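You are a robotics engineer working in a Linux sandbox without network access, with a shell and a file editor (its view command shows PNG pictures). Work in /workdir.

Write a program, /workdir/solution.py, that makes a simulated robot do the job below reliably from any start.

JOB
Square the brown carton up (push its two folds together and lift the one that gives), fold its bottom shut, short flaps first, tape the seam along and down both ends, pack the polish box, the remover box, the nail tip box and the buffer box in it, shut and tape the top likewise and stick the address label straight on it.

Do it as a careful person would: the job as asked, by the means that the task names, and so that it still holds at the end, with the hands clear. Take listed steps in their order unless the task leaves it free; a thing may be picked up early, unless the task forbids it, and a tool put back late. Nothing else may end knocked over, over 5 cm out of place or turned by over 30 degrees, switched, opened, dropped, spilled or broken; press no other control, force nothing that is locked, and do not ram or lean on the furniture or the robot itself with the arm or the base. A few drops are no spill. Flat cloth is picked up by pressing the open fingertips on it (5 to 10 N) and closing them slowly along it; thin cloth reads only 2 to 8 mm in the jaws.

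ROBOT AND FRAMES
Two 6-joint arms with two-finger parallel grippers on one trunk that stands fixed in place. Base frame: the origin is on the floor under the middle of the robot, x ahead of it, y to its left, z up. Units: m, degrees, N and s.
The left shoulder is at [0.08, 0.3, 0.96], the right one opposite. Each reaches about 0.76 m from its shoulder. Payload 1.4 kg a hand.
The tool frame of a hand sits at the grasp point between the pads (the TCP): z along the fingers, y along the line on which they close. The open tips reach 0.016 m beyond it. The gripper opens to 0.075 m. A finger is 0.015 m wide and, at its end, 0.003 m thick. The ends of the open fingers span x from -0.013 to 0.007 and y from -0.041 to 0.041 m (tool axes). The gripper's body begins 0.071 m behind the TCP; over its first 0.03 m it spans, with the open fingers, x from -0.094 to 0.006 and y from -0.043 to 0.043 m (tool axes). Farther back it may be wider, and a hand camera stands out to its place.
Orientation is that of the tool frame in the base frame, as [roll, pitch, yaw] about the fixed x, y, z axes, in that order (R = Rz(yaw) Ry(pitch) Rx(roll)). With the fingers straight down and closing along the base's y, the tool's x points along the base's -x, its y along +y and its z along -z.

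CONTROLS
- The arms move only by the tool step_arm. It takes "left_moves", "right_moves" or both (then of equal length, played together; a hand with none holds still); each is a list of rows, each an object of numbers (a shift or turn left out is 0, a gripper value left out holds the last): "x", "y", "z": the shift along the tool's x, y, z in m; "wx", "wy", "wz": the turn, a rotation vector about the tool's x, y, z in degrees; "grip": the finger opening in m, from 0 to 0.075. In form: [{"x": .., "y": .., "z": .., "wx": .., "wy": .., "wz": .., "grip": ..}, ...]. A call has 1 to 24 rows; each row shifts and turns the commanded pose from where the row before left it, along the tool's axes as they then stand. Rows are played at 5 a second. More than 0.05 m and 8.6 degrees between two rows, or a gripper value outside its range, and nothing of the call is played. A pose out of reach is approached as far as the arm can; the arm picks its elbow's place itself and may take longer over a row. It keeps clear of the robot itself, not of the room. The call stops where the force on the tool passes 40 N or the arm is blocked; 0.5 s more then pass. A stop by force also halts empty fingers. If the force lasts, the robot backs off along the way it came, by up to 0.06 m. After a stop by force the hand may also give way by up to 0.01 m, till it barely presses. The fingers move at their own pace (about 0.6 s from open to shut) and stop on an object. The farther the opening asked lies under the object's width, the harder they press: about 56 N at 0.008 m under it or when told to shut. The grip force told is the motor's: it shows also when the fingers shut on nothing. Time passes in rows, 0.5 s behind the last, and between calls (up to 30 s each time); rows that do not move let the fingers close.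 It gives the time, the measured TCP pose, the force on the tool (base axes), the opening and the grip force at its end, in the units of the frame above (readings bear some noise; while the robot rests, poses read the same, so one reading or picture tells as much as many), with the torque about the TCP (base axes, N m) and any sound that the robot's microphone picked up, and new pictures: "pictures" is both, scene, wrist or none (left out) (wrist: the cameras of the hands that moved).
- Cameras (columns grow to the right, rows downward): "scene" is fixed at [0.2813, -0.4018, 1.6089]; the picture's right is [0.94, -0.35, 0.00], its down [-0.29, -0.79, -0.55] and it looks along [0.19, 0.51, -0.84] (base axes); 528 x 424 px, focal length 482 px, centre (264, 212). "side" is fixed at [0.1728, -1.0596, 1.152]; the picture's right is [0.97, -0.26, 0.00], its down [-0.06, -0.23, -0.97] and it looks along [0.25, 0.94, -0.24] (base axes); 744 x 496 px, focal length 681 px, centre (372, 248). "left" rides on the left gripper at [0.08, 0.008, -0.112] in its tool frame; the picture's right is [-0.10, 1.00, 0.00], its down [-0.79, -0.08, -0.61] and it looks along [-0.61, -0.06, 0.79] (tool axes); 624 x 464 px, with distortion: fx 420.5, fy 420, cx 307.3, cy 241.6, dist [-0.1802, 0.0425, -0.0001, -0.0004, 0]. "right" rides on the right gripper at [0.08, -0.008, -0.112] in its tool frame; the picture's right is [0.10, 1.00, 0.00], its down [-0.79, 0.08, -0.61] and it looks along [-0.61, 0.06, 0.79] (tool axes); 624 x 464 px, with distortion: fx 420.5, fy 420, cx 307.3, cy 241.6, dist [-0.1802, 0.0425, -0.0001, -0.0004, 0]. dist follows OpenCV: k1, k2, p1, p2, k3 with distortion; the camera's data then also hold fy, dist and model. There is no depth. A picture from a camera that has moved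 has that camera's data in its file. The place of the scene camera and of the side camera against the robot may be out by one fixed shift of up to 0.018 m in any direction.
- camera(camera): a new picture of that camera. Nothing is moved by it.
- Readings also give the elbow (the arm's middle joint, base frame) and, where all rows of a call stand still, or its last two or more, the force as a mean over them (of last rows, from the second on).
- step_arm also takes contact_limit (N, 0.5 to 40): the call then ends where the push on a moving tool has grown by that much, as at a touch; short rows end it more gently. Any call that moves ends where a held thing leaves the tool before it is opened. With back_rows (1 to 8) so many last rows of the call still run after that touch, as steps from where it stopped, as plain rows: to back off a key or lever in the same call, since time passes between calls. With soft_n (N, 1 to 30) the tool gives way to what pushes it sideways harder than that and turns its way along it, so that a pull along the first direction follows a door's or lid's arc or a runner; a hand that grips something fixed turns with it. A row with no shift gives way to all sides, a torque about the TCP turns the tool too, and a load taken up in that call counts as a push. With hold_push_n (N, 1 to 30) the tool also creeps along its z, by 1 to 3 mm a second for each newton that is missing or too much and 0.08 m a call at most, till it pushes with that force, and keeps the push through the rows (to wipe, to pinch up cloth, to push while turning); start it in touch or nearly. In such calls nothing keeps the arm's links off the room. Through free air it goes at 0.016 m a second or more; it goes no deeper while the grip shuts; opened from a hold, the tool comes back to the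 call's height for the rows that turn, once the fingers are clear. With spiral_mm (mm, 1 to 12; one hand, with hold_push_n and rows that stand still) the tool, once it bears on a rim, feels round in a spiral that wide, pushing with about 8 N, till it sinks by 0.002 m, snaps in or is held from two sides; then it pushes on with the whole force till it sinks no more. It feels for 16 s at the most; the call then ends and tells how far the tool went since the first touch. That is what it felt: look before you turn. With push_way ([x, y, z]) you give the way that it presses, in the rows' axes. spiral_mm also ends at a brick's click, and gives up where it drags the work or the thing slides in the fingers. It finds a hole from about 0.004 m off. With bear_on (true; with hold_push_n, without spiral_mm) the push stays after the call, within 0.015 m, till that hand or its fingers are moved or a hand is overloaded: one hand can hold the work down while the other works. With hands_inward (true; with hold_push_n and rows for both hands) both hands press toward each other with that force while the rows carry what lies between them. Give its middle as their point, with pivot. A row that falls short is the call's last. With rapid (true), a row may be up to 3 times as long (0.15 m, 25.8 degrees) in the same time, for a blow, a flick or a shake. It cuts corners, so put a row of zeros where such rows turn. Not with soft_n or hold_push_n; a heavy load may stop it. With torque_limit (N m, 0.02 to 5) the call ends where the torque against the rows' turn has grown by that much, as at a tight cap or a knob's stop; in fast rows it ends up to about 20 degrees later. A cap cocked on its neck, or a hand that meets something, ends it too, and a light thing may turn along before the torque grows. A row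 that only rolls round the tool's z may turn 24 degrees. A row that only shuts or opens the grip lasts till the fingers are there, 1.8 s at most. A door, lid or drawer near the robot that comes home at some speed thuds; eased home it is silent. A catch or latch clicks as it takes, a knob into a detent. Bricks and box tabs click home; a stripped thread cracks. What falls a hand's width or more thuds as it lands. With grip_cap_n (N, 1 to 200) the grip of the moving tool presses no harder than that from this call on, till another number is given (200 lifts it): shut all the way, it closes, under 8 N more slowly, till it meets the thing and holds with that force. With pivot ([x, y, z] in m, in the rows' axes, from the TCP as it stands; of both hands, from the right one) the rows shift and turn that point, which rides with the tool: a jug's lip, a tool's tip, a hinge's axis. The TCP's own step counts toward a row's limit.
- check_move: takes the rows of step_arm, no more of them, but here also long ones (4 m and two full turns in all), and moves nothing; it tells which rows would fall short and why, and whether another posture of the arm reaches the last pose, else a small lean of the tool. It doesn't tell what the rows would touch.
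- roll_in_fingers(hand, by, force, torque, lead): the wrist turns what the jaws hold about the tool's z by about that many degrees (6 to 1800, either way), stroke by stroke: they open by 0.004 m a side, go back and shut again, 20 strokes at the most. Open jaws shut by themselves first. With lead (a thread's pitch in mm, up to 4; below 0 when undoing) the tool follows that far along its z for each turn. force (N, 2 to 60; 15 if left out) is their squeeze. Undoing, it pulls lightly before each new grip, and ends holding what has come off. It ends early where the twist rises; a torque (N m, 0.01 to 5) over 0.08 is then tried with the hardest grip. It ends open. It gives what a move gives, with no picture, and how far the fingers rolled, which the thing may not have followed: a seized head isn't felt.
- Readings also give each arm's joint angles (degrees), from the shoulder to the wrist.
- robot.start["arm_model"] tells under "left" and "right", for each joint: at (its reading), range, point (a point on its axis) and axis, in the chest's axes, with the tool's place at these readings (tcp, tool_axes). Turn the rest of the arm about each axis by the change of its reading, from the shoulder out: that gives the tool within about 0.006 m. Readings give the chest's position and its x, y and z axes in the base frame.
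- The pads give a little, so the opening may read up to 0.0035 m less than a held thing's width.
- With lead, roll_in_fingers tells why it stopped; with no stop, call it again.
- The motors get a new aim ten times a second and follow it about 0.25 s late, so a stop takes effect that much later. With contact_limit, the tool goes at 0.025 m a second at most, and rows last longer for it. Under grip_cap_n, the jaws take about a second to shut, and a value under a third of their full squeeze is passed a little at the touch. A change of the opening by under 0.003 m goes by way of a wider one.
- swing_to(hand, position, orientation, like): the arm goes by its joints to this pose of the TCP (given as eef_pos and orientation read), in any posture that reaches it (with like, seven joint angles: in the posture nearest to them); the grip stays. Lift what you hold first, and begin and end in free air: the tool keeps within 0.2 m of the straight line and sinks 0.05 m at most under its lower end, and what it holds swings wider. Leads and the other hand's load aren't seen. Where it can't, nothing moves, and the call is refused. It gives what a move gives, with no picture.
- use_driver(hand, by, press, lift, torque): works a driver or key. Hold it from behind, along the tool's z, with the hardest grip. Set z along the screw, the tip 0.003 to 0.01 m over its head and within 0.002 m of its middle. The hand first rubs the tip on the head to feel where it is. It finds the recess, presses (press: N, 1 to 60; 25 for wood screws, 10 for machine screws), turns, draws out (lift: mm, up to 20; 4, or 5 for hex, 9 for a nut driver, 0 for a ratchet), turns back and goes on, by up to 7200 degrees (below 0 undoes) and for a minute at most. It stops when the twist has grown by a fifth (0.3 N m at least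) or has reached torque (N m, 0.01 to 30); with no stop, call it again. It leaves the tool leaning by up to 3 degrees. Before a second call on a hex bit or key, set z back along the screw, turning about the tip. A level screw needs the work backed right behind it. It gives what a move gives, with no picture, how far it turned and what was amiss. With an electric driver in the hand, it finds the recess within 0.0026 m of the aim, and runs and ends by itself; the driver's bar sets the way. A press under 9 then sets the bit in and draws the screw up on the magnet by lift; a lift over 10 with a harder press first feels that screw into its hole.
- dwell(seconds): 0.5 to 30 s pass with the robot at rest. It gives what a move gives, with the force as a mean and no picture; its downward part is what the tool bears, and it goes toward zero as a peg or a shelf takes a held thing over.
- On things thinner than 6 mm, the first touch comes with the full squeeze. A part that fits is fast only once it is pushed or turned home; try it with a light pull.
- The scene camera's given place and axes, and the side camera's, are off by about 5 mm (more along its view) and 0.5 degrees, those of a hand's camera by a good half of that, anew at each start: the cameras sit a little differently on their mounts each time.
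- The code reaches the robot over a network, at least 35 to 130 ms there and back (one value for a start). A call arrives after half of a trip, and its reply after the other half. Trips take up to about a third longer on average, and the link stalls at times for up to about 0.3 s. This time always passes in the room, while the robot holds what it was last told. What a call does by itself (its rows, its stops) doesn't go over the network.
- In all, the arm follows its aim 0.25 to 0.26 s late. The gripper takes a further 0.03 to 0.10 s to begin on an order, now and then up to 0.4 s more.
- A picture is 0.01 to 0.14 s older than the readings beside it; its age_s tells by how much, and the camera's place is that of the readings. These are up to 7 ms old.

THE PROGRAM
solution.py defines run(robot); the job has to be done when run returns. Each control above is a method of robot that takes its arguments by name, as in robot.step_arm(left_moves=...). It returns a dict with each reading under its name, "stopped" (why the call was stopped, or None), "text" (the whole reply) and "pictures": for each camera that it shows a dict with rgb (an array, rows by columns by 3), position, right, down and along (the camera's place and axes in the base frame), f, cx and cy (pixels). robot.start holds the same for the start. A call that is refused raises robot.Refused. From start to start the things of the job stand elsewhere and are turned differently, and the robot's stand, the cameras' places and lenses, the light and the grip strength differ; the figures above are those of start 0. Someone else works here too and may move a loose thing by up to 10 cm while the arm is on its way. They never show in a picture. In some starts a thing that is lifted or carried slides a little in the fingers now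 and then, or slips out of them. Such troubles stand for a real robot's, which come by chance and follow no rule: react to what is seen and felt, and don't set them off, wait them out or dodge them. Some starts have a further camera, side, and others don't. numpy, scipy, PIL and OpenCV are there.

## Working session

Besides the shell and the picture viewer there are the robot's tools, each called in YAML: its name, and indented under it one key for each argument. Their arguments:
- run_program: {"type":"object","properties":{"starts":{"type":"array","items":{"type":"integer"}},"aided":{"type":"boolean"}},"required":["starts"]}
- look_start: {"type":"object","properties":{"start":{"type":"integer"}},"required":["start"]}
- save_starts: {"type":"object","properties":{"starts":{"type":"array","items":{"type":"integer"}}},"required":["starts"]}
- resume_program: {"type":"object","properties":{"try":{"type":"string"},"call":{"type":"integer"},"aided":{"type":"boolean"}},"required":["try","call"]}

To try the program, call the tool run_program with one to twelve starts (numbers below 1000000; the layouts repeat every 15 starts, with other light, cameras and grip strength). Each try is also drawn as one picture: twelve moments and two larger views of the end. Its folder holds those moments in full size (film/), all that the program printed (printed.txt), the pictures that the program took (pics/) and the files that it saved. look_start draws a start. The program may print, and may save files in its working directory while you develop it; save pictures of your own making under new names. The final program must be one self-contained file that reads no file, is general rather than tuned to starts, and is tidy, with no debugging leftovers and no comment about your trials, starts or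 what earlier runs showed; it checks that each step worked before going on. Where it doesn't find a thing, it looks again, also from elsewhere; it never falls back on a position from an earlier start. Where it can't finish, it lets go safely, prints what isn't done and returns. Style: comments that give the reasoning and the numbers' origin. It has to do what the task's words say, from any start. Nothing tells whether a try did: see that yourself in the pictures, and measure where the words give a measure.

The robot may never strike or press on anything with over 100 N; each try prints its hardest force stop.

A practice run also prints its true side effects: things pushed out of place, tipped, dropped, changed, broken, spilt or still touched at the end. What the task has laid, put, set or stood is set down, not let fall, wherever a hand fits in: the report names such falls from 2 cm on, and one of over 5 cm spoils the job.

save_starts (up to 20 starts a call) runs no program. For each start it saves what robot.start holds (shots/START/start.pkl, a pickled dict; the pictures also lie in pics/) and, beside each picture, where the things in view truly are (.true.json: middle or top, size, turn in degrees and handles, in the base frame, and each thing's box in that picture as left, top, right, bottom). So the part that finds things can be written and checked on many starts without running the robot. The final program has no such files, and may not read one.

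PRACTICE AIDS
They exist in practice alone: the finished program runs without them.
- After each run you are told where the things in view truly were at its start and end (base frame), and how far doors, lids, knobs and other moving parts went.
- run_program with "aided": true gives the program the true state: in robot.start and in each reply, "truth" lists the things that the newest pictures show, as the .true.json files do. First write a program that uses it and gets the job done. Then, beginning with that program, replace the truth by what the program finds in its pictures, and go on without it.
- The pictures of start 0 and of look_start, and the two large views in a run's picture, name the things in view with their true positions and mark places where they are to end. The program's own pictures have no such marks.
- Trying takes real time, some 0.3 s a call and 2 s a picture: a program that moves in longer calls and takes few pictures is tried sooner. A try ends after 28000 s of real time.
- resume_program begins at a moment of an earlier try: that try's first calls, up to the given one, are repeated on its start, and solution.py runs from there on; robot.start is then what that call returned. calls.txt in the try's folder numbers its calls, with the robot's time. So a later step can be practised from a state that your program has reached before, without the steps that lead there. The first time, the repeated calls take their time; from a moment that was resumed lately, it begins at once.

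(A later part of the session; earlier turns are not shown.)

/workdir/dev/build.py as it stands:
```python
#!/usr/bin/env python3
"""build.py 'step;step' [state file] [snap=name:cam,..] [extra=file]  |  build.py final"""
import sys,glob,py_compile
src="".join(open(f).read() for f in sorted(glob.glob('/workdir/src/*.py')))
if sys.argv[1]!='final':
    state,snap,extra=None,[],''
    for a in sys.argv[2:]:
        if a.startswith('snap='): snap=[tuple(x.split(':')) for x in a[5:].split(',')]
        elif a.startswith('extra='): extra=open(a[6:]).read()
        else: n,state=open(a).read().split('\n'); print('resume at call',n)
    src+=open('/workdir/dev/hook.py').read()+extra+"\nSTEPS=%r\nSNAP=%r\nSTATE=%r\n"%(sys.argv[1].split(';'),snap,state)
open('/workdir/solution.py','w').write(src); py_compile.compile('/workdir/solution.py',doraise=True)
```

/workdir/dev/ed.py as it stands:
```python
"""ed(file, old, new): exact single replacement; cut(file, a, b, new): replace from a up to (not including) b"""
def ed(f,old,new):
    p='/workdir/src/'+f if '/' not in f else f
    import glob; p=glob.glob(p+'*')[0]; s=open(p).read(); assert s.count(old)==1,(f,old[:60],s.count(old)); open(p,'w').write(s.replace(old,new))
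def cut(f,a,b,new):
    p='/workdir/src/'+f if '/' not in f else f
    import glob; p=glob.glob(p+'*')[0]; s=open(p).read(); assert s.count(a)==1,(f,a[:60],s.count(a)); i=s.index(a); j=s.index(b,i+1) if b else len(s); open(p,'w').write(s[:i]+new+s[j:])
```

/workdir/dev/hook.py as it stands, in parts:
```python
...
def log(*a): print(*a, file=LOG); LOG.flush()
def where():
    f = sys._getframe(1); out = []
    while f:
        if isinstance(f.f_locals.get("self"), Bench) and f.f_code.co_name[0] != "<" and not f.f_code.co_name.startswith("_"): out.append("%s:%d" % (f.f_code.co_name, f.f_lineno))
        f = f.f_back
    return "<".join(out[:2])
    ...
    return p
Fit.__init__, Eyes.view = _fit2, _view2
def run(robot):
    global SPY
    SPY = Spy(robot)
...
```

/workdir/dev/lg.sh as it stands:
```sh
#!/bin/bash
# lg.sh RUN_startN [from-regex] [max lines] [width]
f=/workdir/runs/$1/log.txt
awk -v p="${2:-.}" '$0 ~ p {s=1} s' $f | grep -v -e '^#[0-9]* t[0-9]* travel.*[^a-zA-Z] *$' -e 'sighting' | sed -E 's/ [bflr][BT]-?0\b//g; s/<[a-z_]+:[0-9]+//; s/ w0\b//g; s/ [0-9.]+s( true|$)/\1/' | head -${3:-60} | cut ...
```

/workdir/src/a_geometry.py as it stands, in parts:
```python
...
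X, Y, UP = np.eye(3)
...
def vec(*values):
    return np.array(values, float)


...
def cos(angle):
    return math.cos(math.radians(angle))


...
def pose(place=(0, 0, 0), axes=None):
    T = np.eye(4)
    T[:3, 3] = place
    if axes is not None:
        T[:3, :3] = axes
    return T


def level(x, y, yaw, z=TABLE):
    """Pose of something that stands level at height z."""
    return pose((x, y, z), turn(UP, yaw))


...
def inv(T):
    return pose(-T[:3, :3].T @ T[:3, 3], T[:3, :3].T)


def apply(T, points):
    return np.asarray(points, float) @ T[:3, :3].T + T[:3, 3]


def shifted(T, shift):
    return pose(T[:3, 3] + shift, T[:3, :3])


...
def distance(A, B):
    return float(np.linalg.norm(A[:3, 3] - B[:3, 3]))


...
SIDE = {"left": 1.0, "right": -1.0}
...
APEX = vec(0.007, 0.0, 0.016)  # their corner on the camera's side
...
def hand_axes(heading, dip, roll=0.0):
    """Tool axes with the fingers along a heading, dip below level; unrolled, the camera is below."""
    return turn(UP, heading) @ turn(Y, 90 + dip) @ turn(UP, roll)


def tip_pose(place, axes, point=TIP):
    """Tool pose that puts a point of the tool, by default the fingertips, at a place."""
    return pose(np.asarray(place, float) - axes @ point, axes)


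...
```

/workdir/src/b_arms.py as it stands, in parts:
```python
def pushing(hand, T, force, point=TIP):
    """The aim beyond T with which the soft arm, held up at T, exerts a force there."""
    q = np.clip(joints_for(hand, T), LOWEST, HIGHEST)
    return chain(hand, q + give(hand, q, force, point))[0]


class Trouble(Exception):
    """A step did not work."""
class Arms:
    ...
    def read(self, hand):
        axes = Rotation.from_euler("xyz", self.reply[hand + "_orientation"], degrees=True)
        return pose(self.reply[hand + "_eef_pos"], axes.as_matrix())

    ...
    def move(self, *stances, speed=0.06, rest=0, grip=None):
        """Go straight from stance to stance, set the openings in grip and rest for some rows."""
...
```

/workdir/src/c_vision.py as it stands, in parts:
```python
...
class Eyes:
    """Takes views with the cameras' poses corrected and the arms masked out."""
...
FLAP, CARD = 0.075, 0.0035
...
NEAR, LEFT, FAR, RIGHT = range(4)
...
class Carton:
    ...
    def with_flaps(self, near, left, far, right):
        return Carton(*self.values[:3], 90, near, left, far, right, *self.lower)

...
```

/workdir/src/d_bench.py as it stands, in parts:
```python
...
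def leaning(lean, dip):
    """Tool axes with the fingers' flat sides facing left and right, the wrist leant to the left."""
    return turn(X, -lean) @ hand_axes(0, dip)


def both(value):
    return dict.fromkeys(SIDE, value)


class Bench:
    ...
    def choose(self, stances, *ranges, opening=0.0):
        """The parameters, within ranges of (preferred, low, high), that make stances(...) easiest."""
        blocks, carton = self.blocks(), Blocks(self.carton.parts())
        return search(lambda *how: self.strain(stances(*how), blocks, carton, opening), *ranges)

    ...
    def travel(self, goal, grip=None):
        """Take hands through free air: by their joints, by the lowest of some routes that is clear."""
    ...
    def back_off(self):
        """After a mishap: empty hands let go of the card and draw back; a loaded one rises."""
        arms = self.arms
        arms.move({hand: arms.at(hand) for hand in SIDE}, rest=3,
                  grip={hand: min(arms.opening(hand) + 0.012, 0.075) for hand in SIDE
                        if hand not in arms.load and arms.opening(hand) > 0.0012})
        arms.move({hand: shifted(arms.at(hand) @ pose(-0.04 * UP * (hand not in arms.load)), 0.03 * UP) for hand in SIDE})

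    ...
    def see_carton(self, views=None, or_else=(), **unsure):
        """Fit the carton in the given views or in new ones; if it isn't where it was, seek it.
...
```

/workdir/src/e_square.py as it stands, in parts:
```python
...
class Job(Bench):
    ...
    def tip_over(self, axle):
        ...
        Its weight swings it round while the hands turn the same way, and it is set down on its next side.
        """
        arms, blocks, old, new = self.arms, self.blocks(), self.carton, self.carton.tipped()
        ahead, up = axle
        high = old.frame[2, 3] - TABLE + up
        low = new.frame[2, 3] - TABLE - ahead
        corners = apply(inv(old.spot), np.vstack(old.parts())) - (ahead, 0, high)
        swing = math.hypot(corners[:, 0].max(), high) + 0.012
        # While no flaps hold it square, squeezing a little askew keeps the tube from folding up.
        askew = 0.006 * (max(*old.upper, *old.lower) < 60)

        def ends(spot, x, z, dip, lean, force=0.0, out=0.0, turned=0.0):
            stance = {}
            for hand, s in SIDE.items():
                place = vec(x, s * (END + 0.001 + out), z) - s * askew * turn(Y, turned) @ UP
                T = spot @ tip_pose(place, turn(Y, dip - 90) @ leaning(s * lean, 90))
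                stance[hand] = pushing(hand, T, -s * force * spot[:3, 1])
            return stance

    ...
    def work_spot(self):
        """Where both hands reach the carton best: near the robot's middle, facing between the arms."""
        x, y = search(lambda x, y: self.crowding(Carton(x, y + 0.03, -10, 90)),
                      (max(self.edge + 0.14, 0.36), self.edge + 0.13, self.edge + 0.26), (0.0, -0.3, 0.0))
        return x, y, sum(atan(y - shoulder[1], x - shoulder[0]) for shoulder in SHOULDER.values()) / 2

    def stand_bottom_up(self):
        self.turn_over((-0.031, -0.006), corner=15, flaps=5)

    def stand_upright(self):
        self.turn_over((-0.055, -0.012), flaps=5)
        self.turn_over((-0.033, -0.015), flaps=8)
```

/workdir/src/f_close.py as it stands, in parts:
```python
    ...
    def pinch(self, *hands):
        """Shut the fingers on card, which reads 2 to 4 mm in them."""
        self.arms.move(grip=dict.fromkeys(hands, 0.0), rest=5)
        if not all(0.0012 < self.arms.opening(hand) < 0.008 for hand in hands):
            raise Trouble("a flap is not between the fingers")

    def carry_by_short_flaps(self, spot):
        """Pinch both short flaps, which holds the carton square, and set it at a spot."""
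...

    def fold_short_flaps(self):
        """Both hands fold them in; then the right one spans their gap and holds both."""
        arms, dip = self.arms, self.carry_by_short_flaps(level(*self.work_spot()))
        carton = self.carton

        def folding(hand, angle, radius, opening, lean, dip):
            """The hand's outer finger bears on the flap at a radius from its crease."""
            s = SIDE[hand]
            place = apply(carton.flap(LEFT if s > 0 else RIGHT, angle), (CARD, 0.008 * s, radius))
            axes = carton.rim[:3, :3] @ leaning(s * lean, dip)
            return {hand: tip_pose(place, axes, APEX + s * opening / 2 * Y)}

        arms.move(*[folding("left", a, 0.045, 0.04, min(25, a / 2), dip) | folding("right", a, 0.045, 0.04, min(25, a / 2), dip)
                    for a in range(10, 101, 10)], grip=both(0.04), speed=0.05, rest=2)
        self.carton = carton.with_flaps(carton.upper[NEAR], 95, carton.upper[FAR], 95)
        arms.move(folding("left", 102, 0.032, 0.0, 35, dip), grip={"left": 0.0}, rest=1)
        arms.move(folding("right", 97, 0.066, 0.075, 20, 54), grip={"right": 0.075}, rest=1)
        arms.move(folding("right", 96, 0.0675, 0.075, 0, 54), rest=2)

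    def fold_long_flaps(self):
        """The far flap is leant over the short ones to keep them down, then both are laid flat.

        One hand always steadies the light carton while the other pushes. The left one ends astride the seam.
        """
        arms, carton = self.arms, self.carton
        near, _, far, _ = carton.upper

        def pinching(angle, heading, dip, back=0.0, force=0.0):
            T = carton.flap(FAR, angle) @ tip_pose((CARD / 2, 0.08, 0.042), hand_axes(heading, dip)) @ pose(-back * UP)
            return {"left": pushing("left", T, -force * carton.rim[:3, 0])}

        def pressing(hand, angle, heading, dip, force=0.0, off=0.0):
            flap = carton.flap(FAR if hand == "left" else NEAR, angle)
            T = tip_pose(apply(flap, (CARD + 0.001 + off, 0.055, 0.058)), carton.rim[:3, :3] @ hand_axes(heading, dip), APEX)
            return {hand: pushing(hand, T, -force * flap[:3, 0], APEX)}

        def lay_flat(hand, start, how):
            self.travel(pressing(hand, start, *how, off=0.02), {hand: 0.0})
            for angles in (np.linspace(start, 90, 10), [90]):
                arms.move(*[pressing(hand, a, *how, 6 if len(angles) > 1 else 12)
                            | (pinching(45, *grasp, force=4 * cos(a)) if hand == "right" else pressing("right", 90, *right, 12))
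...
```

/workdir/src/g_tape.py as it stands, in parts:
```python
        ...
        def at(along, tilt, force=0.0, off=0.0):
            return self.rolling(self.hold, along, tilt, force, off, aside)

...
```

```bash
cd /workdir && sed -i "s/grep -v -e '^#\[0-9\]\* t\[0-9\]\* travel.\*\[^a-zA-Z\] \*\$' -e 'sighting'/grep -v -e '^#[0-9]* t[0-9]* travel[^|S]*\$' -e 'sighting' -e '^  File' -e '^    '/" dev/lg.sh; dev/lg.sh 052_start0 stand_bottom 30 230; echo; dev/lg.sh 052_start3 fold_short 30 230
```

```text
== stand_bottom_up (call 62)
   search work_spot:1223 0.435 0 cost 0.00
   search tip_over:1203 0.435 0 0 43 88 40 cost 0.00
   search plan:1192 55 40 cost 0.00
#63 t129 travel:758 L[.447 .144 .839] e[0 -1 2] F[0 1 1] R[.45 -.145 .85 ] e[2 -1 2] F[0 -1 1] | C[.475 .002 .818] y0 p0 r0 w86 
   fit31 fit_carton:815 card m0.95 0.481 -0.001 0.3 true C[0.475 0.002 0.818] y0 p0 r0 w86
#67 t133 tip_over:1208 L[.449 .106 .808] e[7 14 -12] F[-1 12 2] R[.448 -.106 .82 ] e[6 -16 -11] F[-1 -11 1] | C[.477 .003 .818] y0 p0 r-0 w93 
#68 t134 tip_over:1210 L[.448 .107 .833] e[6 15 -16] F[1 9 -1] R[.446 -.106 .849] e[4 -16 -12] F[0 -9 -1] | C[.476 .003 .839] y-0 p10 r-0 w93 
#69 t137 tip_over:1214 L[.424 .105 .919] e[7 14 -11] F[1 8 -1] R[.429 -.107 .927] e[5 -16 -12] F[0 -8 -1] | C[.423 .004 .885] y-3 p96 r2 w100 
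#70 t142 tip_over:1216 L[.423 .105 .924] e[1 14 -11] F[-4 8 -1] R[.434 -.108 .924] e[0 -16 -11] F[1 -7 -1] | C[.416 .004 .887] y-3 p114 r1 w101 
#71 t143 tip_over:1216 L[.423 .105 .924] e[1 14 -11] F[-1 8 0] R[.434 -.108 .924] e[0 -16 -11] F[0 -9 0] 
#72 t145 tip_over:1218 L[.423 .095 .903] e[1 4 -4] F[0 2 1] R[.432 -.092 .91 ] e[-2 -1 3] F[0 -2 2] | C[.415 .003 .866] y-22 p91 r1 w124 
#73 t147 tip_over:1219 L[.429 .134 .888] e[0 0 0] F[0 0 0] R[.429 -.134 .9 ] e[0 0 0] F[2 1 -1] | C[.413 .004 .864] y-15 p90 r0 w95 
   fit32 fit_carton:815 card m0.94 0.416 0.003 -15.6 94.9 3.6 -1.3 -1.2 -2.3 0.0 1.4 true C[0.413 0.004 0.864] y-15 p90 r0 w95
   fit33 fit_carton:815 card m0.43 0.436 0.011 -4.4 91.0 36.0 -5.9 -6.3 -2.6 true C[0.413 0.004 0.864] y-15 p90 r0 w95
== fold_short_flaps (call 77)
   search work_spot:1223 0.435 0 cost 0.00
   search choose:719 58 58 cost 0.00
   fit34 fit_carton:815 card m0.91 0.418 0.002 -16.3 -0.0 0.1 true C[0.413 0.004 0.864] y-15 p90 r0 w95
#82 t159 carry_by_short_flaps:1256 L[.445 .106 .952] e[0 -1 -1] F[0 -1 0] w50 R[.387 -.102 .954] e[0 -1 2] F[0 1 1] w50 
#83 t161 pinch:1238 L[.446 .107 .952] e[1 0 0] F[0 1 0] w3 R[.387 -.102 .954] e[-1 -1 1] F[0 0 3] w3 | C[.413 .005 .864] y-15 p90 r0 w95 lB-1 rB-2 
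#84 t164 carry_by_short_flaps:1258 L[.436 .107 .952] e[1 0 -1] F[0 0 4] w3 R[.434 -.108 .956] e[-1 -2 3] F[-1 -1 1] w3 | C[.431 .001 .865] y0 p90 r-1 w90 lB1 rB1 
#85 t168 fold_short_flaps:1274 L[.467 .061 .935] e[31 16 19] F[-3 11 20] w42 R[.455 -.054 .929] e[21 -10 12] F[4 -5 8] w40 | C[.456 -.004 .861] y0 p91 r-0 w93 fB-1 lB40 rB77 
#86 t169 fold_short_flaps:1277 L[.478 .066 .951] e[43 -9 40] F[1 4 12] w2 | C[.447 -.072 .863] y-9 p90 r-0 w90 fB-1 lB-38 rB42 
#87 t171 fold_short_flaps:1278 R[.438 -.008 .924] e[5 -3 4] F[1 -3 0] w75 | C[.445 -.073 .863] y-9 p90 r-0 w90 fB-4 lB-38 rB36 fT1 
#88 t173 fold_short_flaps:1279 R[.442 -.005 .916] e[8 -5 8] F[2 -3 3] w74 | C[.444 -.073 .864] y-9 p90 r-0 w91 fB-9 lB-38 rB36 fT1 
== fold_long_flaps (call 88)
   search choose:719 -90 30 cost 0.00
#89 t179 travel:758 L[.543 .122 1.043] e[-1 1 -1] F[-3 0 -1] w44 | C[.439 -.054 .864] y-4 p90 r0 w89 fB-2 lB-18 rB36 fT1 
#91 t182 fold_long_flaps:1310 L[.512 .08 .952] e[-1 0 -1] F[3 0 0] w44 

== fold_short_flaps (call 97)
   search work_spot:1223 0.355 -0.0453 cost 0.00
   search choose:719 58 58 cost 0.00
#98 t194 travel:758 L[.401 .048 1.022] e[0 0 0] F[-1 1 0] w50 R[.309 -.148 1.022] e[-2 1 0] F[0 -1 0] w50 | C[.364 -.046 .864] y-26 p90 r0 w95 lB1 
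   fit34 fit_carton:815 card m0.96 0.360 -0.048 -24.6 3.9 -1.2 true C[ 0.364 -0.046  0.864] y-26 p90 r0 w95 lB1
#102 t197 carry_by_short_flaps:1256 L[.401 .049 .953] e[0 -1 1] F[0 0 1] w50 R[.312 -.146 .952] e[-1 0 0] F[0 0 0] w50 
#103 t199 pinch:1238 L[.402 .05 .953] e[0 1 0] F[1 -1 3] w2 R[.311 -.146 .952] e[-1 0 -1] F[1 -1 1] w2 | C[.364 -.046 .864] y-25 p90 r-0 w95 lB2 rB-2 
#104 t201 carry_by_short_flaps:1258 L[.364 .061 .953] e[0 -1 1] F[1 0 5] w2 R[.346 -.154 .953] e[-1 -2 0] F[-1 -2 0] w2 | C[.363 -.046 .864] y-5 p90 r-0 w90 
#105 t205 fold_short_flaps:1274 L[.363 .001 .919] e[6 2 4] F[0 3 5] w40 R[.355 -.091 .919] e[5 -2 4] F[0 -2 4] w40 | C[.365 -.044 .864] y-5 p90 r-0 w87 bB-2 fB-2 lB95 rB97 
#106 t207 fold_short_flaps:1277 L[.363 .021 .918] e[4 -8 10] F[1 -2 3] | C[.363 -.044 .864] y-5 p90 r0 w87 bB-2 fB-2 lB85 rB96 
#107 t208 fold_short_flaps:1278 R[.354 -.049 .923] e[1 2 3] F[-1 -1 2] w74 | C[.363 -.044 .864] y-5 p90 r0 w87 bB-2 fB-2 lB85 rB96 
#108 t211 fold_short_flaps:1279 R[.355 -.045 .912] e[2 0 4] F[1 -2 4] w74 | C[.363 -.044 .864] y-5 p90 r0 w87 bB-2 fB-2 lB94 rB94 
== fold_long_flaps (call 108)
   search choose:719 -90 30 cost 0.00
#109 t216 travel:758 L[.48 .061 1.126] e[-1 -2 1] F[3 0 2] w44 | C[.365 -.041 .864] y-5 p90 r0 w87 bB-1 fB-2 lB93 rB93 bT2 
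#111 t220 fold_long_flaps:1310 L[.438 .028 .954] e[0 -1 1] F[-3 0 0] w44 
#112 t222 pinch:1238 L[.44 .028 .954] e[1 -1 1] F[1 1 1] w3 | C[.365 -.041 .864] y-5 p90 r0 w87 fB-2 lB93 rB93 bT2 
#113 t226 fold_long_flaps:1312 L[.409 .03 .945] e[1 -1 3] F[2 4 2] w3 | C[.365 -.042 .864] y-5 p90 r-0 w87 bB44 fB-1 lB94 rB93 bT2 
   search choose:719 86.5 45.4 cost 0.00
#114 t233 travel:758 R[.254 -.087 .974] e[-1 1 -1] F[0 1 2] | C[.365 -.043 .864] y-5 p90 r0 w87 bB44 fB-1 lB84 rB93 bT2 
#116 t238 lay_flat:1301 L[.422 .039 .944] e[13 7 3] F[4 1 0] w3 R[.308 -.097 .916] e[-20 5 3] F[-6 1 6] | C[.389 -.04 .864] y1 p90 r0 w89 bB45 fB23 lB86 rB88 fT-6 
#117 t239 lay_flat:1301 L[.422 .039 .944] e[13 7 3] F[4 1 0] w3 R[.306 -.104 .907] e[-16 5 3] F[-7 -1 6] | C[.389 -.04 .864] y1 p90 r0 w89 bB45 fB22 lB86 rB88 fT-5 
#118 t241 fold_long_flaps:1318 L[.419 .039 .947] e[15 7 11] F[5 4 13] w3 | C[.394 -.04 .867] y1 p87 r0 w89 bB50 fB22 lB86 rB88 fT-15 
#119 t243 fold_long_flaps:1319 L[.438 .033 .956] e[17 3 7] F[2 1 1] w3 | C[.393 -.042 .867] y0 p90 r2 w89 bB29 fB21 lB84 rB86 fT-3 
#120 t245 fold_long_flaps:1320 L[.429 .031 .952] e[8 1 3] F[2 1 1] w30 | C[.403 -.043 .864] y6 p90 r-0 w89 bB25 fB12 lB82 rB85 fT-1 
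#121 t246 fold_long_flaps:1321 L[.413 .072 .972] e[0 -2 0] F[-1 -1 -1] w30 | C[.402 -.037 .864] y12 p90 r-0 w89 bB24 fB10 lB81 rB85 fT-1 
   search choose:719 -90.1 44.5 cost 0.00
#122 t250 travel:758 L[.507 -.038 1.04 ] e[54 -34 64] F[5 2 25] w5 | C[.456 -.032 .902] y-16 p86 r34 w90 bB6 fB6 lB65 rB65 fT10 rT2 
#123 t252 travel:760 L[.512 -.044 1.06 ] e[58 -39 84] F[-1 0 7] w5 | C[.462 -.042 .905] y-16 p83 r32 w90 bB6 fB6 lB65 rB65 fT7 rT1 STOP stopped in row 6 (left hand): the arm was blocked; the commanded pose is now the measured 
^^^^^^^
```

```bash
cd /workdir && python3 - <<'E'
exec(open('/workdir/dev/ed.py').read())
ed('e_','''        # While no flaps hold it square, squeezing a little askew keeps the tube from folding up.
        askew = 0.006 * (max(*old.upper, *old.lower) < 60)
''','''        askew = 0.0002 * (90 - old.corner)  # squeezing a little askew keeps an open tube square
''')
ed('e_','(-0.031, -0.006)','(-0.031, 0.001)')
ed('e_','(-0.055, -0.012)','(-0.055, -0.01)')
ed('e_','(-0.033, -0.015)','(-0.034, -0.003)')
cut('f_','    def fold_short_flaps','','''    def fold_short_flaps(self):
        """Both hands fold them in; then the right one spans their gap and holds both."""
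        arms, dip = self.arms, 58

        def folding(hand, angle, radius, opening, lean, dip, force=0.0):
            """The hand's outer finger bears on the flap at a radius from its crease."""
            s = SIDE[hand]
            flap, corner = self.carton.flap(LEFT if s > 0 else RIGHT, angle), APEX + s * opening / 2 * Y
            T = tip_pose(apply(flap, (CARD, 0.008 * s, radius)), self.carton.rim[:3, :3] @ leaning(s * lean, dip), corner)
            return {hand: pushing(hand, T, -force * flap[:3, 0], corner)}

        def both_at(angles, force=0.0):
            return {hand: folding(hand, a, 0.05, 0.04, np.clip(a / 2, 0, 25), dip, force)[hand] for hand, a in zip(SIDE, angles)}

        start = self.carton.upper[[LEFT, RIGHT]] - 12
        if start.max() < 15:
            dip, start = self.carry_by_short_flaps(level(*self.work_spot())), vec(0, 0)
            arms.move(both_at(start), grip=both(0.04), rest=2)
        else:  # they were folded before
            self.travel({hand: shifted(T, 0.05 * UP) for hand, T in both_at(start).items()}, both(0.04))
            arms.move(both_at(start))
        # A crease of this length takes about 0.2 N m.
        arms.move(*[both_at(angles, 4) for angles in np.linspace(start, (97, 97), 11)], speed=0.05, rest=2)
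        self.carton = self.carton.with_flaps(self.carton.upper[NEAR], 95, self.carton.upper[FAR], 95)
        self.expect(both_at((97, 97)), 0.018, "a short flap did not fold")
        arms.move(folding("left", 100, 0.034, 0.0, 35, dip, 3), grip={"left": 0.0}, rest=1)
        arms.move(folding("right", 97, 0.066, 0.075, 20, 54), grip={"right": 0.075}, rest=1)
        arms.move(folding("right", 97, 0.0675, 0.075, 0, 54), rest=2)

    def expect(self, stance, within, otherwise):
        if any(distance(T, self.arms.at(hand)) > within for hand, T in stance.items()):
            raise Trouble(otherwise)

    def fold_long_flaps(self):
        """The far flap is leant over the short ones to keep them down, then both are laid flat.

        One hand always steadies the light carton while the other pushes. The left one ends astride the seam.
        """
        arms, carton = self.arms, self.carton
        near, _, far, _ = carton.upper

        def pinching(angle, dip, back=0.0, force=0.0):
            T = carton.flap(FAR, angle) @ tip_pose((CARD / 2, 0.08, 0.044), hand_axes(-90, dip)) @ pose(-back * UP)
            return {"left": pushing("left", T, -force * carton.rim[:3, 0])}

        def pressing(hand, angle, heading, dip, force=0.0, off=0.0):
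            flap = carton.flap(FAR if hand == "left" else NEAR, angle)
            T = tip_pose(apply(flap, (CARD + 0.001 + off, 0.055, 0.058)), carton.rim[:3, :3] @ hand_axes(heading, dip), APEX)
            return {hand: pushing(hand, T, -force * flap[:3, 0], APEX)}

        def lay_flat(hand, start, how, steady):
            self.travel(pressing(hand, start, *how, off=0.02), {hand: 0.0})
            arms.move(steady(90), rest=1)
            arms.move(*[pressing(hand, a, *how, 6) | steady(a) for a in np.linspace(start, 90, 10)],
                      pressing(hand, 90, *how, 12), speed=0.05, rest=2)
            self.expect(pressing(hand, 90, *how), 0.025, "a long flap did not fold")
            if apply(inv(carton.rim) @ arms.at(hand), APEX)[2] > 0.014:
                raise Trouble("a long flap does not lie flat")

        spanning = {"right": arms.at("right")}
        dip, = self.choose(lambda dip: [spanning | pinching(a, dip) for a in (far, 50)] + [pinching(76, dip)],
                           (25, 5, 50), opening=0.04)
        self.travel(pinching(far, dip, back=0.05), {"left": 0.045})
        arms.move(pinching(far, dip))
        self.pinch("left")
        arms.move(*[pinching(a, dip) for a in np.linspace(far, 50, 6)], rest=2)
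        self.carton = carton.with_flaps(near, 90, 50, 90)

        # Only at 76 degrees does it hold them so low that the near flap can't wedge on their edges.
        right = self.choose(lambda *how: [pinching(76, dip) | pressing("right", a, *how) for a in (near, 90)],
                            (75, 55, 100), (48, 35, 65))
        lay_flat("right", near, right, lambda a: pinching(76, dip, force=4.5 * cos(a)))
        arms.move(pinching(60, dip), pinching(45, dip))
        arms.move(grip={"left": 0.025}, rest=2)
        arms.move(pinching(45, dip, back=0.05), speed=0.1)
        self.carton = carton.with_flaps(90, 90, 40, 90)
        left = self.choose(lambda *how: [pressing("right", 90, *right) | pressing("left", a, *how) for a in (35, 90)],
                           (-90, -110, -75), (45, 30, 65))
        lay_flat("left", 35, left, lambda a: pressing("right", 90, *right, 12))
        self.carton = carton.with_flaps(90, 90, 90, 90)

        astride = carton.rim @ tip_pose((0, 0.06, CARD), hand_axes(*left), APEX)
        arms.move({"left": pushing("left", astride, -5 * UP, APEX)}, grip={"left": 0.04}, rest=2)
        arms.move({"left": pushing("left", astride, -16 * UP, APEX)}, rest=1)
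        arms.move(pressing("right", 90, *right, off=0.05))

    def shut_flaps(self):
        for _ in range(4):
            try:
                self.fold_short_flaps()
                return self.fold_long_flaps()
            except Trouble:
                self.back_off()
            self.see_flaps()
        raise Trouble("the flaps do not fold shut")

    def see_flaps(self):
        """Flaps that were let go spring back to about 0.6 of their bend."""
        self.carton = self.carton.with_flaps(*(0.6 * self.carton.upper))
        self.see_carton(flaps=30)
''')
ed('/workdir/dev/hook.py','''Fit.__init__, Eyes.view = _fit2, _view2
''','''Fit.__init__, Eyes.view = _fit2, _view2
Trouble.__init__ = lambda s, why: log("TROUBLE", where(), why[:100])
''')
E
sed -i "s/-e '^    '/-e '^    ' -e '^[~^ ]*\$'/" dev/lg.sh
dev/build.py 'stand_bottom_up;shut_flaps;tape_seam' runs/052_start0/state_square_up.txt snap=roll:side,take_gun:side,put_gun_back:side
```

```text
resume at call 62
```

resume_program:
  try: "052_start0"
  call: 62
  aided: true

```text
start 0: the program ran to its end; ended at 344 s after 122 calls; force stops 0; side effects: order left is still touched; picture: runs/053_start0/film.png
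truly, at the start (base frame, m): brown carton middle [0.474, 0.01, 0.742], turned -90.0 degrees; polish box middle [0.404, 0.431, 0.763], turned -95.0 degrees; brown carton inside top [0.432, 0.01, 0.818], turned -90.0 degrees; remover box middle [0.486, 0.424, 0.765], turned -95.0 degrees; nail tip box middle [0.394, 0.309, 0.757], turned -95.0 degrees; buffer box middle [0.476, 0.302, 0.759], turned -95.0 degrees; address label middle [0.59, 0.341, 0.821], turned -95.0 degrees; brown carton front bottom flap middle [0.388, 0.01, 0.742], turned to 0.0 degrees (shut 90.0, open 0.0); brown carton left bottom flap middle [0.392, 0.04, 0.748], turned to 0.0 degrees (shut 90.0, open 0.0); brown carton back bottom flap middle [0.388, -0.14, 0.751], turned to 0.0 degrees (shut 90.0, open 0.0); brown carton right bottom flap middle [0.392, -0.17, 0.744], turned to -0.0 degrees (shut 90.0, open 0.0); brown carton left wall middle [0.474, 0.04, 0.748], turned to 2.0 degrees (shut 90.0, open 0.0); brown carton back wall middle [0.475, -0.14, 0.751], turned to 178.0 degrees (shut 90.0, open 0.0); brown carton right wall middle [0.475, -0.17, 0.744], turned to 2.0 degrees (shut 90.0, open 0.0); green work board middle [0.524, 0.366, 0.743], turned -95.0 degrees; brown carton left top flap middle [0.557, 0.04, 0.748], turned to 0.0 degrees (shut 90.0, open 0.0)
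truly, at the end (base frame, m): brown carton middle [0.272, 0.105, 0.862], turned 3.0 degrees; polish box middle [0.404, 0.432, 0.763], turned -95.0 degrees; brown carton inside top [0.256, 0.181, 0.902], turned 3.0 degrees; remover box middle [0.486, 0.425, 0.765], turned -95.0 degrees; nail tip box middle [0.393, 0.309, 0.757], turned -95.0 degrees; buffer box middle [0.455, 0.305, 0.759], turned -92.0 degrees; address label middle [0.59, 0.341, 0.821], turned -95.0 degrees; brown carton back bottom flap middle [0.248, 0.247, 0.944], turned to 17.3 degrees (shut 90.0, open 0.0); brown carton left bottom flap middle [0.188, 0.177, 0.896], turned to 72.9 degrees (shut 90.0, open 0.0); brown carton front bottom flap middle [0.247, 0.105, 0.945], turned to -0.2 degrees (shut 90.0, open 0.0); brown carton left wall middle [0.169, 0.177, 0.832], turned to 87.4 degrees (shut 90.0, open 0.0); brown carton right bottom flap middle [0.324, 0.186, 0.925], turned to 87.9 degrees (shut 90.0, open 0.0); brown carton back wall middle [0.271, 0.258, 0.862], turned to 92.6 degrees (shut 90.0, open 0.0); brown carton right wall middle [0.374, 0.187, 0.892], turned to 87.4 degrees (shut 90.0, open 0.0); brown carton left top flap middle [0.192, 0.177, 0.753], turned to 0.9 degrees (shut 90.0, open 0.0); brown carton front top flap middle [0.296, 0.106, 0.779], turned to 1.1 degrees (shut 90.0, open 0.0)
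truly, parts that move: brown carton front bottom flap turns from 90 (shut) to 0 (open) degrees: 0 at the start, -13.9 to 18.5 on the way, -0.2 at the end; brown carton left bottom flap turns from 90 (shut) to 0 (open) degrees: 0 at the start, -0.1 to 102.5 on the way, 72.9 at the end; brown carton back bottom flap turns from 90 (shut) to 0 (open) degrees: 0 at the start, -2.2 to 75.4 on the way, 17.3 at the end; brown carton right bottom flap turns from 90 (shut) to 0 (open) degrees: -0 at the start, -1.1 to 102.5 on the way, 87.9 at the end; brown carton left wall turns from 90 (shut) to 0 (open) degrees: 2 at the start, 2 to 135 on the way, 87.4 at the end; brown carton back wall turns from 90 (shut) to 0 (open) degrees: 178 at the start, 45 to 178 on the way, 92.6 at the end; brown carton right wall turns from 90 (shut) to 0 (open) degrees: 2 at the start, 2 to 135 on the way, 87.4 at the end; brown carton left top flap turns from 90 (shut) to 0 (open) degrees: 0 at the start, -0.2 to 0.9 on the way, 0.9 at the end
FAILED shut_flaps Trouble('the flaps do not fold shut')
C[0.271 0.182 0.862] y93 p91 r-16 w87 bB17 fB-0 lB73 rB88 fT1 lT1
```

```bash
cd /workdir; dev/lg.sh 053_start0 stand_bottom 130 200
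```

```text
== stand_bottom_up (call 62)
   search work_spot:1222 0.435 0 cost 0.00
   search tip_over:1202 0.435 0 0 43 88 40 cost 0.00
   search plan:1191 55 40 cost 0.00
#63 t129 travel:758 L[.448 .144 .851] e[0 -1 2] F[0 0 0] R[.45 -.144 .851] e[1 -1 1] F[0 0 1] | C[.475 .002 .818] y0 p0 r0 w86 
   fit1 fit_carton:815 card m0.95 0.481 -0.000 0.1 true C[0.475 0.002 0.818] y0 p0 r0 w86
#67 t133 tip_over:1207 L[.447 .106 .82 ] e[6 15 -12] F[0 11 3] R[.449 -.107 .822] e[7 -16 -11] F[0 -10 1] | C[.477 .003 .819] y1 p-0 r0 w87 
#68 t134 tip_over:1209 L[.446 .107 .845] e[5 15 -17] F[0 8 -1] R[.449 -.107 .851] e[8 -16 -12] F[-1 -9 -2] | C[.476 .003 .839] y1 p9 r-2 w87 
#69 t136 tip_over:1213 L[.432 .106 .923] e[5 15 -14] F[2 8 -1] R[.435 -.108 .929] e[8 -16 -9] F[1 -8 -1] | C[.447 . .896] y1 p53 r-4 w85 
#70 t142 tip_over:1215 L[.434 .092 .937] e[0 1 -2] F[-2 0 0] R[.436 -.095 .938] e[0 -4 -1] F[-1 -1 0] | C[.407 -.003 .871] y31 p92 r-5 w59 lB2 
#71 t143 tip_over:1215 L[.434 .092 .937] e[0 1 -2] F[-1 2 0] R[.436 -.095 .938] e[0 -4 -1] F[-2 -1 -1] | C[.407 -.003 .871] y31 p92 r-5 w59 lB2 
#72 t144 tip_over:1217 L[.433 .089 .912] e[-1 -2 5] F[0 2 6] R[.436 -.091 .91 ] e[0 -1 3] F[0 -1 3] | C[.406 .005 .864] y32 p90 r-0 w56 lB1 
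#73 t146 tip_over:1218 L[.436 .133 .894] e[0 -2 0] F[1 0 0] R[.436 -.134 .895] e[1 1 1] F[0 0 0] | C[.407 .002 .864] y29 p90 r0 w64 lB1 
   fit2 fit_carton:815 card m0.94 0.410 0.001 29.0 63.5 0.2 -0.7 -2.3 -1.7 -0.1 -0.0 true C[0.407 0.002 0.864] y29 p90 r0 w64 lB1
   fit3 fit_carton:815 card m0.50 0.418 0.008 9.2 93.1 26.0 -1.6 -17.0 6.6 true C[0.407 0.002 0.864] y29 p90 r0 w64 lB1
== shut_flaps (call 77)
   search work_spot:1222 0.435 0 cost 0.00
   search choose:719 58 58 cost 0.00
   fit4 fit_carton:815 card m0.93 0.412 -0.000 29.4 -0.1 -2.3 true C[0.407 0.002 0.864] y29 p90 r0 w64 lB1
#82 t158 carry_by_short_flaps:1255 L[.359 .094 .952] e[0 -1 0] F[0 -1 1] w50 R[.462 -.095 .954] e[0 -1 1] F[2 1 1] w50 
#83 t160 pinch:1237 L[.36 .095 .952] e[0 -1 0] F[0 -1 2] w3 R[.462 -.095 .954] e[0 -2 1] F[0 -1 -1] w3 | C[.407 .003 .864] y29 p90 r0 w64 rB-1 
#84 t163 carry_by_short_flaps:1257 L[.437 .107 .952] e[2 0 -1] F[0 0 0] w2 R[.434 -.108 .953] e[-1 -1 1] F[1 1 2] w3 | C[.432 .002 .864] y-1 p90 r-0 w91 lB1 rB1 
#85 t164 fold_short_flaps:1278 L[.435 .088 .96 ] e[2 0 -1] F[-1 1 0] w39 R[.433 -.089 .962] e[0 -1 1] F[0 -1 1] w40 | C[.431 .002 .864] y-0 p90 r-0 w90 lB1 rB1 
#86 t169 fold_short_flaps:1283 L[.434 .041 .913] e[8 -4 5] F[1 0 4] w40 R[.435 -.044 .916] e[9 1 8] F[-1 -2 4] w40 | C[.433 .002 .864] y0 p90 r-0 w90 lB101 rB100 
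#87 t170 fold_short_flaps:1286 L[.433 .07 .909] e[5 -8 8] F[2 -2 2] | C[.433 .003 .864] y-0 p90 r-0 w90 lB97 rB100 
#88 t172 fold_short_flaps:1287 R[.435 -.005 .924] e[2 0 4] F[-1 -1 1] w75 | C[.433 .002 .864] y-0 p90 r0 w90 lB97 rB95 
#89 t174 fold_short_flaps:1288 R[.435 -.002 .911] e[2 -2 4] F[0 -1 2] w75 | C[.433 .002 .864] y-0 p90 r0 w90 lB97 rB94 
   search choose:719 25 cost 0.00
#90 t180 travel:758 L[.534 .122 1.087] e[2 -2 -1] F[1 1 1] w45 | C[.433 .003 .864] y-0 p90 r-0 w90 lB94 rB93 bT1 
#92 t183 fold_long_flaps:1324 L[.514 .079 .954] e[0 0 -1] F[5 0 0] w45 | C[.433 .003 .864] y0 p90 r-0 w90 lB94 rB93 bT1 
#93 t185 pinch:1237 L[.514 .08 .953] e[1 0 -2] F[0 0 -1] w3 | C[.432 .003 .864] y0 p90 r0 w89 bB-2 lB94 rB93 
#94 t189 fold_long_flaps:1326 L[.48 .079 .94 ] e[3 -1 -1] F[2 1 2] w3 | C[.43 .003 .864] y1 p90 r0 w89 bB48 lB94 rB93 fT1 
   search choose:719 85.6 46.5 cost 0.00
#95 t195 travel:758 R[.339 -.048 .997] e[-1 -1 2] F[1 0 0] | C[.43 .003 .864] y1 p90 r0 w88 bB48 lB85 rB88 bT1 
#97 t198 lay_flat:1313 L[.47 .078 .929] e[3 -2 6] F[-1 3 8] w3 | C[.429 .002 .867] y-1 p87 r-0 w88 bB72 fB-7 lB88 rB89 bT1 
#98 t203 lay_flat:1314 L[.483 .091 .923] e[13 11 0] F[5 -1 0] w3 R[.391 -.058 .911] e[-15 7 9] F[-6 1 4] | C[.455 .014 .864] y10 p90 r0 w87 bB75 fB18 lB88 rB89 fT-3 
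TROUBLE expect:1292 a long flap did not fold
#99 t205 back_off:768 L[.485 .09 .93 ] e[3 -1 6] F[-1 1 2] w15 R[.39 -.06 .912] e[-1 -2 1] F[1 0 0] | C[.467 .014 .864] y19 p90 r0 w88 bB65 fB6 lB87 rB89 fT-2 
#100 t207 back_off:771 L[.467 .123 .96 ] e[2 -1 -3] F[0 -1 1] w15 R[.393 -.086 .971] e[1 0 -1] F[-1 0 -1] | C[.458 .047 .874] y23 p82 r0 w88 bB49 fB5 lB85 rB89 bT1 
#101 t213 travel:758 L[.38 .145 1.059] e[2 -2 -2] F[-1 1 0] w15 R[.346 -.162 1.08 ] e[0 1 2] F[0 0 0] | C[.509 .09 .864] y15 p90 r0 w88 bB33 fB5 lB82 rB88 fT1 
   fit5 fit_carton:815 card m0.94 0.516 0.087 15.4 6.5 47.8 33.4 80.0 -0.4 -0.0 true C[0.509 0.09  0.864] y15 p90 r0 w88 bB33 fB5 lB82 rB88 fT1
#106 t221 travel:758 L[.5 .144 1.008] e[2 -1 -1] F[0 1 0] w40 R[.526 .043 .994] e[0 -2 3] F[-2 -1 -1] w40 | C[.509 .089 .864] y15 p90 r-0 w88 bB33 fB5 lB82 rB88 fT1 
#107 t222 fold_short_flaps:1281 L[.499 .143 .957] e[1 -2 -2] F[2 -2 0] w40 R[.526 .043 .941] e[0 -2 0] F[2 1 1] w40 
#108 t226 fold_short_flaps:1283 L[.502 .125 .911] e[7 -4 4] F[0 -1 2] w40 R[.523 .046 .915] e[4 4 8] F[-1 0 4] w40 | C[.511 .09 .864] y15 p90 r-0 w88 bB33 fB5 lB102 rB102 
#109 t227 fold_short_flaps:1286 L[.497 .154 .907] e[9 -7 7] F[1 -2 4] | C[.511 .089 .864] y15 p90 r-0 w88 bB33 fB5 lB100 rB102 
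#110 t229 fold_short_flaps:1287 R[.517 .081 .924] e[2 -1 4] F[2 0 2] w75 | C[.511 .089 .864] y15 p90 r0 w88 bB33 fB5 lB100 rB97 
#111 t231 fold_short_flaps:1288 R[.516 .084 .912] e[2 -2 5] F[-1 -2 0] w75 | C[.511 .089 .864] y16 p90 r0 w88 bB33 fB5 lB100 rB95 
   search choose:719 25 cost 0.00
#112 t237 travel:758 L[.524 .215 1.006] e[1 -4 0] F[-1 1 2] w45 | C[.511 .096 .864] y15 p90 r0 w88 bB33 fB5 lB86 rB93 bT2 
#114 t240 fold_long_flaps:1324 L[.545 .177 .948] e[0 -1 -1] F[-2 0 0] w45 
#115 t242 pinch:1237 L[.547 .177 .949] e[2 -1 0] F[-1 0 1] w3 | C[.511 .095 .864] y15 p90 r0 w88 bB34 fB5 lB86 rB93 bT1 
#116 t244 fold_long_flaps:1326 L[.538 .175 .941] e[2 -1 0] F[2 1 0] w3 | C[.51 .096 .864] y15 p90 r0 w88 bB50 fB5 lB86 rB93 bT1 
   search choose:719 61.9 43.9 cost 0.00
#117 t249 travel:758 R[.443 .013 .976] e[1 -1 0] F[1 1 1] | C[.51 .096 .864] y15 p90 r0 w88 bB50 fB5 lB85 rB89 bT1 
#118 t251 lay_flat:1313 L[.531 .175 .934] e[4 2 10] F[-1 4 12] w3 | C[.52 .1 .87] y18 p86 r-1 w87 bB70 fB-14 lB88 rB89 bT1 
#119 t256 lay_flat:1314 L[.541 .189 .924] e[13 15 0] F[3 1 1] w3 R[.499 .021 .904] e[-1 4 9] F[-2 -1 6] | C[.541 .116 .864] y28 p90 r0 w87 bB75 fB14 lB88 rB89 fT-6 
TROUBLE expect:1292 a long flap did not fold
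#120 t258 back_off:768 L[.543 .188 .931] e[3 -2 7] F[0 -1 2] w15 R[.499 .021 .906] e[0 0 2] F[-2 -2 0] | C[.55 .118 .864] y36 p90 r0 w87 bB65 fB3 lB87 rB89 fT-7 
#121 t259 back_off:771 L[.517 .213 .96 ] e[2 -2 -4] F[1 -1 0] w15 R[.497 -.005 .967] e[2 0 1] F[-1 0 -1] | C[.524 .141 .872] y37 p84 r0 w88 bB49 fB2 lB85 rB89 bT1 lT1 
#122 t266 travel:758 L[.385 .228 1.029] e[12 4 2] F[0 1 1] w17 R[.442 -.126 1.009] e[0 0 1] F[2 0 0] | C[.427 .202 .902] y89 p77 r20 w87 bB25 lB78 rB88 bT-4 lT1 
#123 t267 travel:758 L[.383 .228 1.029] e[11 4 2] F[-1 2 2] w17 R[.441 -.125 1.009] e[0 1 1] F[0 0 0] | C[.426 .202 .902] y89 p78 r20 w87 bB25 lB78 rB88 bT-4 lT1 
#124 t268 travel:760 L[.368 .222 1.026] e[-3 -1 0] F[1 1 2] w17 | C[.422 .191 .898] y91 p78 r16 w87 bB19 lB74 rB88 bT-3 lT1 
   fit6 fit_carton:815 card m0.54 0.447 0.176 -13.2 -54.6 64.8 3.1 -10.8 10.8 14.0 true C[0.422 0.191 0.898] y91 p78 r16 w87 bB19 lB74 rB88 bT-3 lT1
#128 t271 travel:758 L[.368 .222 1.026] e[-4 -1 0] F[0 2 1] w16 R[.441 -.125 1.009] e[0 1 1] F[0 1 0] | C[.422 .191 .898] y91 p78 r16 w87 bB18 lB74 rB88 bT-3 lT1 
   fit7 fit_carton:815 card m0.62 0.421 0.221 -41.5 10.3 35.9 -8.6 34.3 -6.3 -0.7 true C[0.422 0.191 0.898] y91 p78 r16 w87 bB18 lB74 rB88 bT-3 lT1
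#132 t274 travel:758 L[.367 .218 1.06 ] e[36 -167 86] F[2 -1 2] w15 R[.461 -.119 1.049] e[224 -225 46] F[1 0 1] | C[.281 .192 .866] y85 p88 r-17 w87 bB17 lB73 rB88 rT1 STOP stopped in row 5 (left hand
#133 t278 travel:758 L[.334 .386 .975] e[1 0 -1] F[2 0 1] w15 R[.242 .105 1.006] e[1 0 2] F[0 0 0] | C[.28 .192 .865] y86 p89 r-18 w87 bB17 lB73 rB88 fT1 
   fit8 fit_carton:815 card m0.76 0.291 0.199 -57.6 31.1 25.6 -11.6 19.5 4.8 -7.7 true C[0.28  0.192 0.865] y86 p89 r-18 w87 bB17 lB73 rB88 fT1
   search work_spot:1222 0.435 0 cost 0.00
   search choose:719 75 58 cost 300.32 !!
#137 t285 travel:758 L[.373 .268 1.047] e[34 39 35] F[1 0 2] w50 R[.252 .211 1.013] e[-7 -13 43] F[-1 -2 0] w50 | C[.279 .192 .865] y86 p89 r-18 w87 bB17 lB73 rB88 rT1 left hand out of reach, approach
   fit9 fit_carton:815 card m0.62 0.286 0.194 -85.4 4.8 -0.0 true C[0.279 0.192 0.865] y86 p89 r-18 w87 bB17 lB73 rB88 rT1
   search look_at:791 -153 112 -14.7 0.34 cost 0.89
   search look_at:791 32.2 68.2 -7.83 0.385 cost 0.89
   fit10 fit_carton:815 card m0.74 0.284 0.203 -75.5 4.9 -14.8 true C[0.279 0.192 0.865] y86 p89 r-18 w87 bB17 lB73 rB88 rT1
   search look_at:791 -163 112 -30 0.34 cost 0.54
   search look_at:791 19.5 62.7 7.9 0.364 cost 0.70
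#147 t304 travel:758 L[.305 .259 1.11 ] e[1 -2 1] F[0 -1 1] w50 R[.117 .172 1.047] e[0 -1 0] F[0 1 1] w50 | C[.279 .192 .865] y86 p89 r-18 w87 bB17 lB73 rB88 lT1 rT1 
#148 t306 travel:758 L[.281 .277 1.045] e[0 1 0] F[0 0 1] w50 R[.113 .122 .982] e[-1 -2 0] F[0 1 2] w50 | C[.279 .193 .865] y87 p89 r-18 w87 bB17 lB73 rB88 lT1 
   fit11 fit_carton:815 card m0.71 0.280 0.197 -86.9 -1.5 -3.0 true C[0.279 0.193 0.865] y87 p89 r-18 w87 bB17 lB73 rB88 lT1
   search look_at:791 -165 112 -30 0.34 cost 0.59
   search look_at:791 8.06 58 -9.95 0.34 cost 1.61 !!
#152 t309 travel:758 L[.279 .272 1.046] e[1 1 0] F[0 0 -1] w50 R[.12 .126 .957] e[-1 0 1] F[1 -2 -1] w50 | C[.279 .193 .865] y87 p89 r-18 w87 bB17 lB73 rB88 fT1 lT1 
   fit12 fit_carton:815 card m0.69 0.279 0.198 -87.5 -0.2 -3.5 true C[0.279 0.193 0.865] y87 p89 r-18 w87 bB17 lB73 rB88 fT1 lT1
   search look_at:791 -165 112 -29.6 0.34 cost 0.63
   search look_at:791 7.5 57.6 -11.3 0.34 cost 1.77 !!
   fit13 fit_carton:815 card m0.70 0.280 0.198 -87.7 0.2 -3.5 true C[0.279 0.193 0.865] y87 p89 r-18 w87 bB17 lB73 rB88 fT1 lT1
TROUBLE see_carton:848 the carton does not look as it should
#160 t314 back_off:768 L[.279 .273 1.047] e[0 1 1] F[0 0 0] w62 R[.118 .126 .957] e[0 -1 1] F[0 -2 0] w62 
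#161 t316 back_off:771 L[.301 .243 1.132] e[2 0 1] F[1 0 0] w62 R[.092 .193 1.03 ] e[-1 0 0] F[1 -1 -1] w62 | C[.279 .192 .865] y87 p89 r-18 w87 bB17 lB73 rB88 fT1 lT1 
   search look_at:791 -165 112 -30 0.34 cost 0.63
   search look_at:791 7.26 57.6 -12.6 0.34 cost 1.78 !!
   fit14 fit_carton:815 card m0.86 0.283 0.185 -84.2 11.7 55.0 12.2 -24.9 -10.1 6.9 true C[0.279 0.192 0.865] y87 p89 r-18 w87 bB17 lB73 rB88 fT1 lT1
#166 t323 travel:758 L[.332 .227 1.071] e[-63 35 75] F[-2 0 -2] w39 R[.124 .214 .993] e[-29 -37 31] F[-1 -5 0] w40 | C[.279 .192 .865] y87 p89 r-18 w87 bB17 lB73 rB88 lT1 rT1 left hand out of reach, a
#167 t325 travel:760 R[.146 .244 .959] e[-5 -7 4] F[0 0 0] w40 | C[.278 .192 .865] y87 p89 r-18 w87 bB17 lB73 rB88 lT1 right hand out of reach, approached as far as the arm can: row 8 (row 8: the arm 
#168 t328 fold_short_flaps:1281 L[.337 .21 1.013] e[-8 15 59] F[0 0 0] w39 R[.14 .245 .941] e[-10 -5 33] F[-1 1 2] w40 | C[.277 .193 .865] y88 p89 r-19 w87 bB17 lB73 rB88 lT1 rT1 STOP stopped in row 1
TROUBLE fold_short_flaps:1281 stopped in row 10 (left hand): the arm was blocked (upper arm on the other arm); the commanded pose 
#169 t329 back_off:768 L[.344 .209 1.013] e[-1 0 0] F[1 0 0] w52 R[.143 .244 .94 ] e[3 0 0] F[-1 -3 -1] w52 | C[.278 .196 .865] y87 p89 r-18 w87 bB17 lB73 rB88 lT1 rT1 
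#170 t330 back_off:771 L[.352 .209 1.022] e[-68 3 -71] F[3 -1 2] w52 R[.143 .244 .941] e[5 -4 -64] F[1 1 0] w52 | C[.278 .195 .865] y88 p89 r-18 w87 bB17 lB73 rB88 lT1 rT1 right hand out of reach, app
   search look_at:791 -167 112 -30 0.34 cost 0.53
   search look_at:791 10.8 60.3 -2.61 0.349 cost 1.17
#171 t332 travel:758 L[.273 .217 .985] e[0 -41 -60] F[1 0 1] w52 R[.137 .231 .945] e[26 110 -20] F[0 4 2] w52 | C[.275 .194 .864] y90 p90 r-17 w87 bB17 lB73 rB88 bT1 lT1 left hand out of reach, approa
#172 t335 travel:760 R[.113 .12 .967] e[-2 -1 0] F[1 1 0] w52 | C[.271 .182 .862] y93 p91 r-16 w87 bB17 lB73 rB88 bT1 rT1 
   fit15 fit_carton:815 card m0.80 0.270 0.176 -86.6 1.8 56.4 -1.3 -0.1 -10.0 5.0 true C[0.271 0.182 0.862] y93 p91 r-16 w87 bB17 lB73 rB88 bT1 rT1
   search look_at:791 -170 112 -30 0.34 cost 0.70
   search look_at:791 8.41 59.9 -4.15 0.34 cost 1.59 !!
#176 t340 travel:758 L[.264 .256 1.047] e[-5 3 2] F[1 0 1] w52 R[.108 .117 .961] e[0 0 1] F[1 1 1] w52 | C[.271 .182 .862] y93 p91 r-16 w87 bB17 lB73 rB88 fT1 lT1 
   fit16 fit_carton:815 card m0.87 0.270 0.177 -86.1 9.7 58.9 -3.3 5.3 -3.9 4.4 true C[0.271 0.182 0.862] y93 p91 r-16 w87 bB17 lB73 rB88 fT1 lT1
   search look_at:791 -171 112 -30 0.34 cost 0.67
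   search look_at:791 8.92 59.9 -3.25 0.34 cost 1.48
   fit17 fit_carton:815 card m0.88 0.271 0.177 -85.9 10.7 59.3 -3.6 5.4 -3.4 4.8 true C[0.271 0.182 0.862] y93 p91 r-16 w87 bB17 lB73 rB88 fT1 lT1
TROUBLE shut_flaps:1355 the flaps do not fold shut
Traceback (most recent call last):
<run_path>.Trouble: the flaps do not fold shut
```

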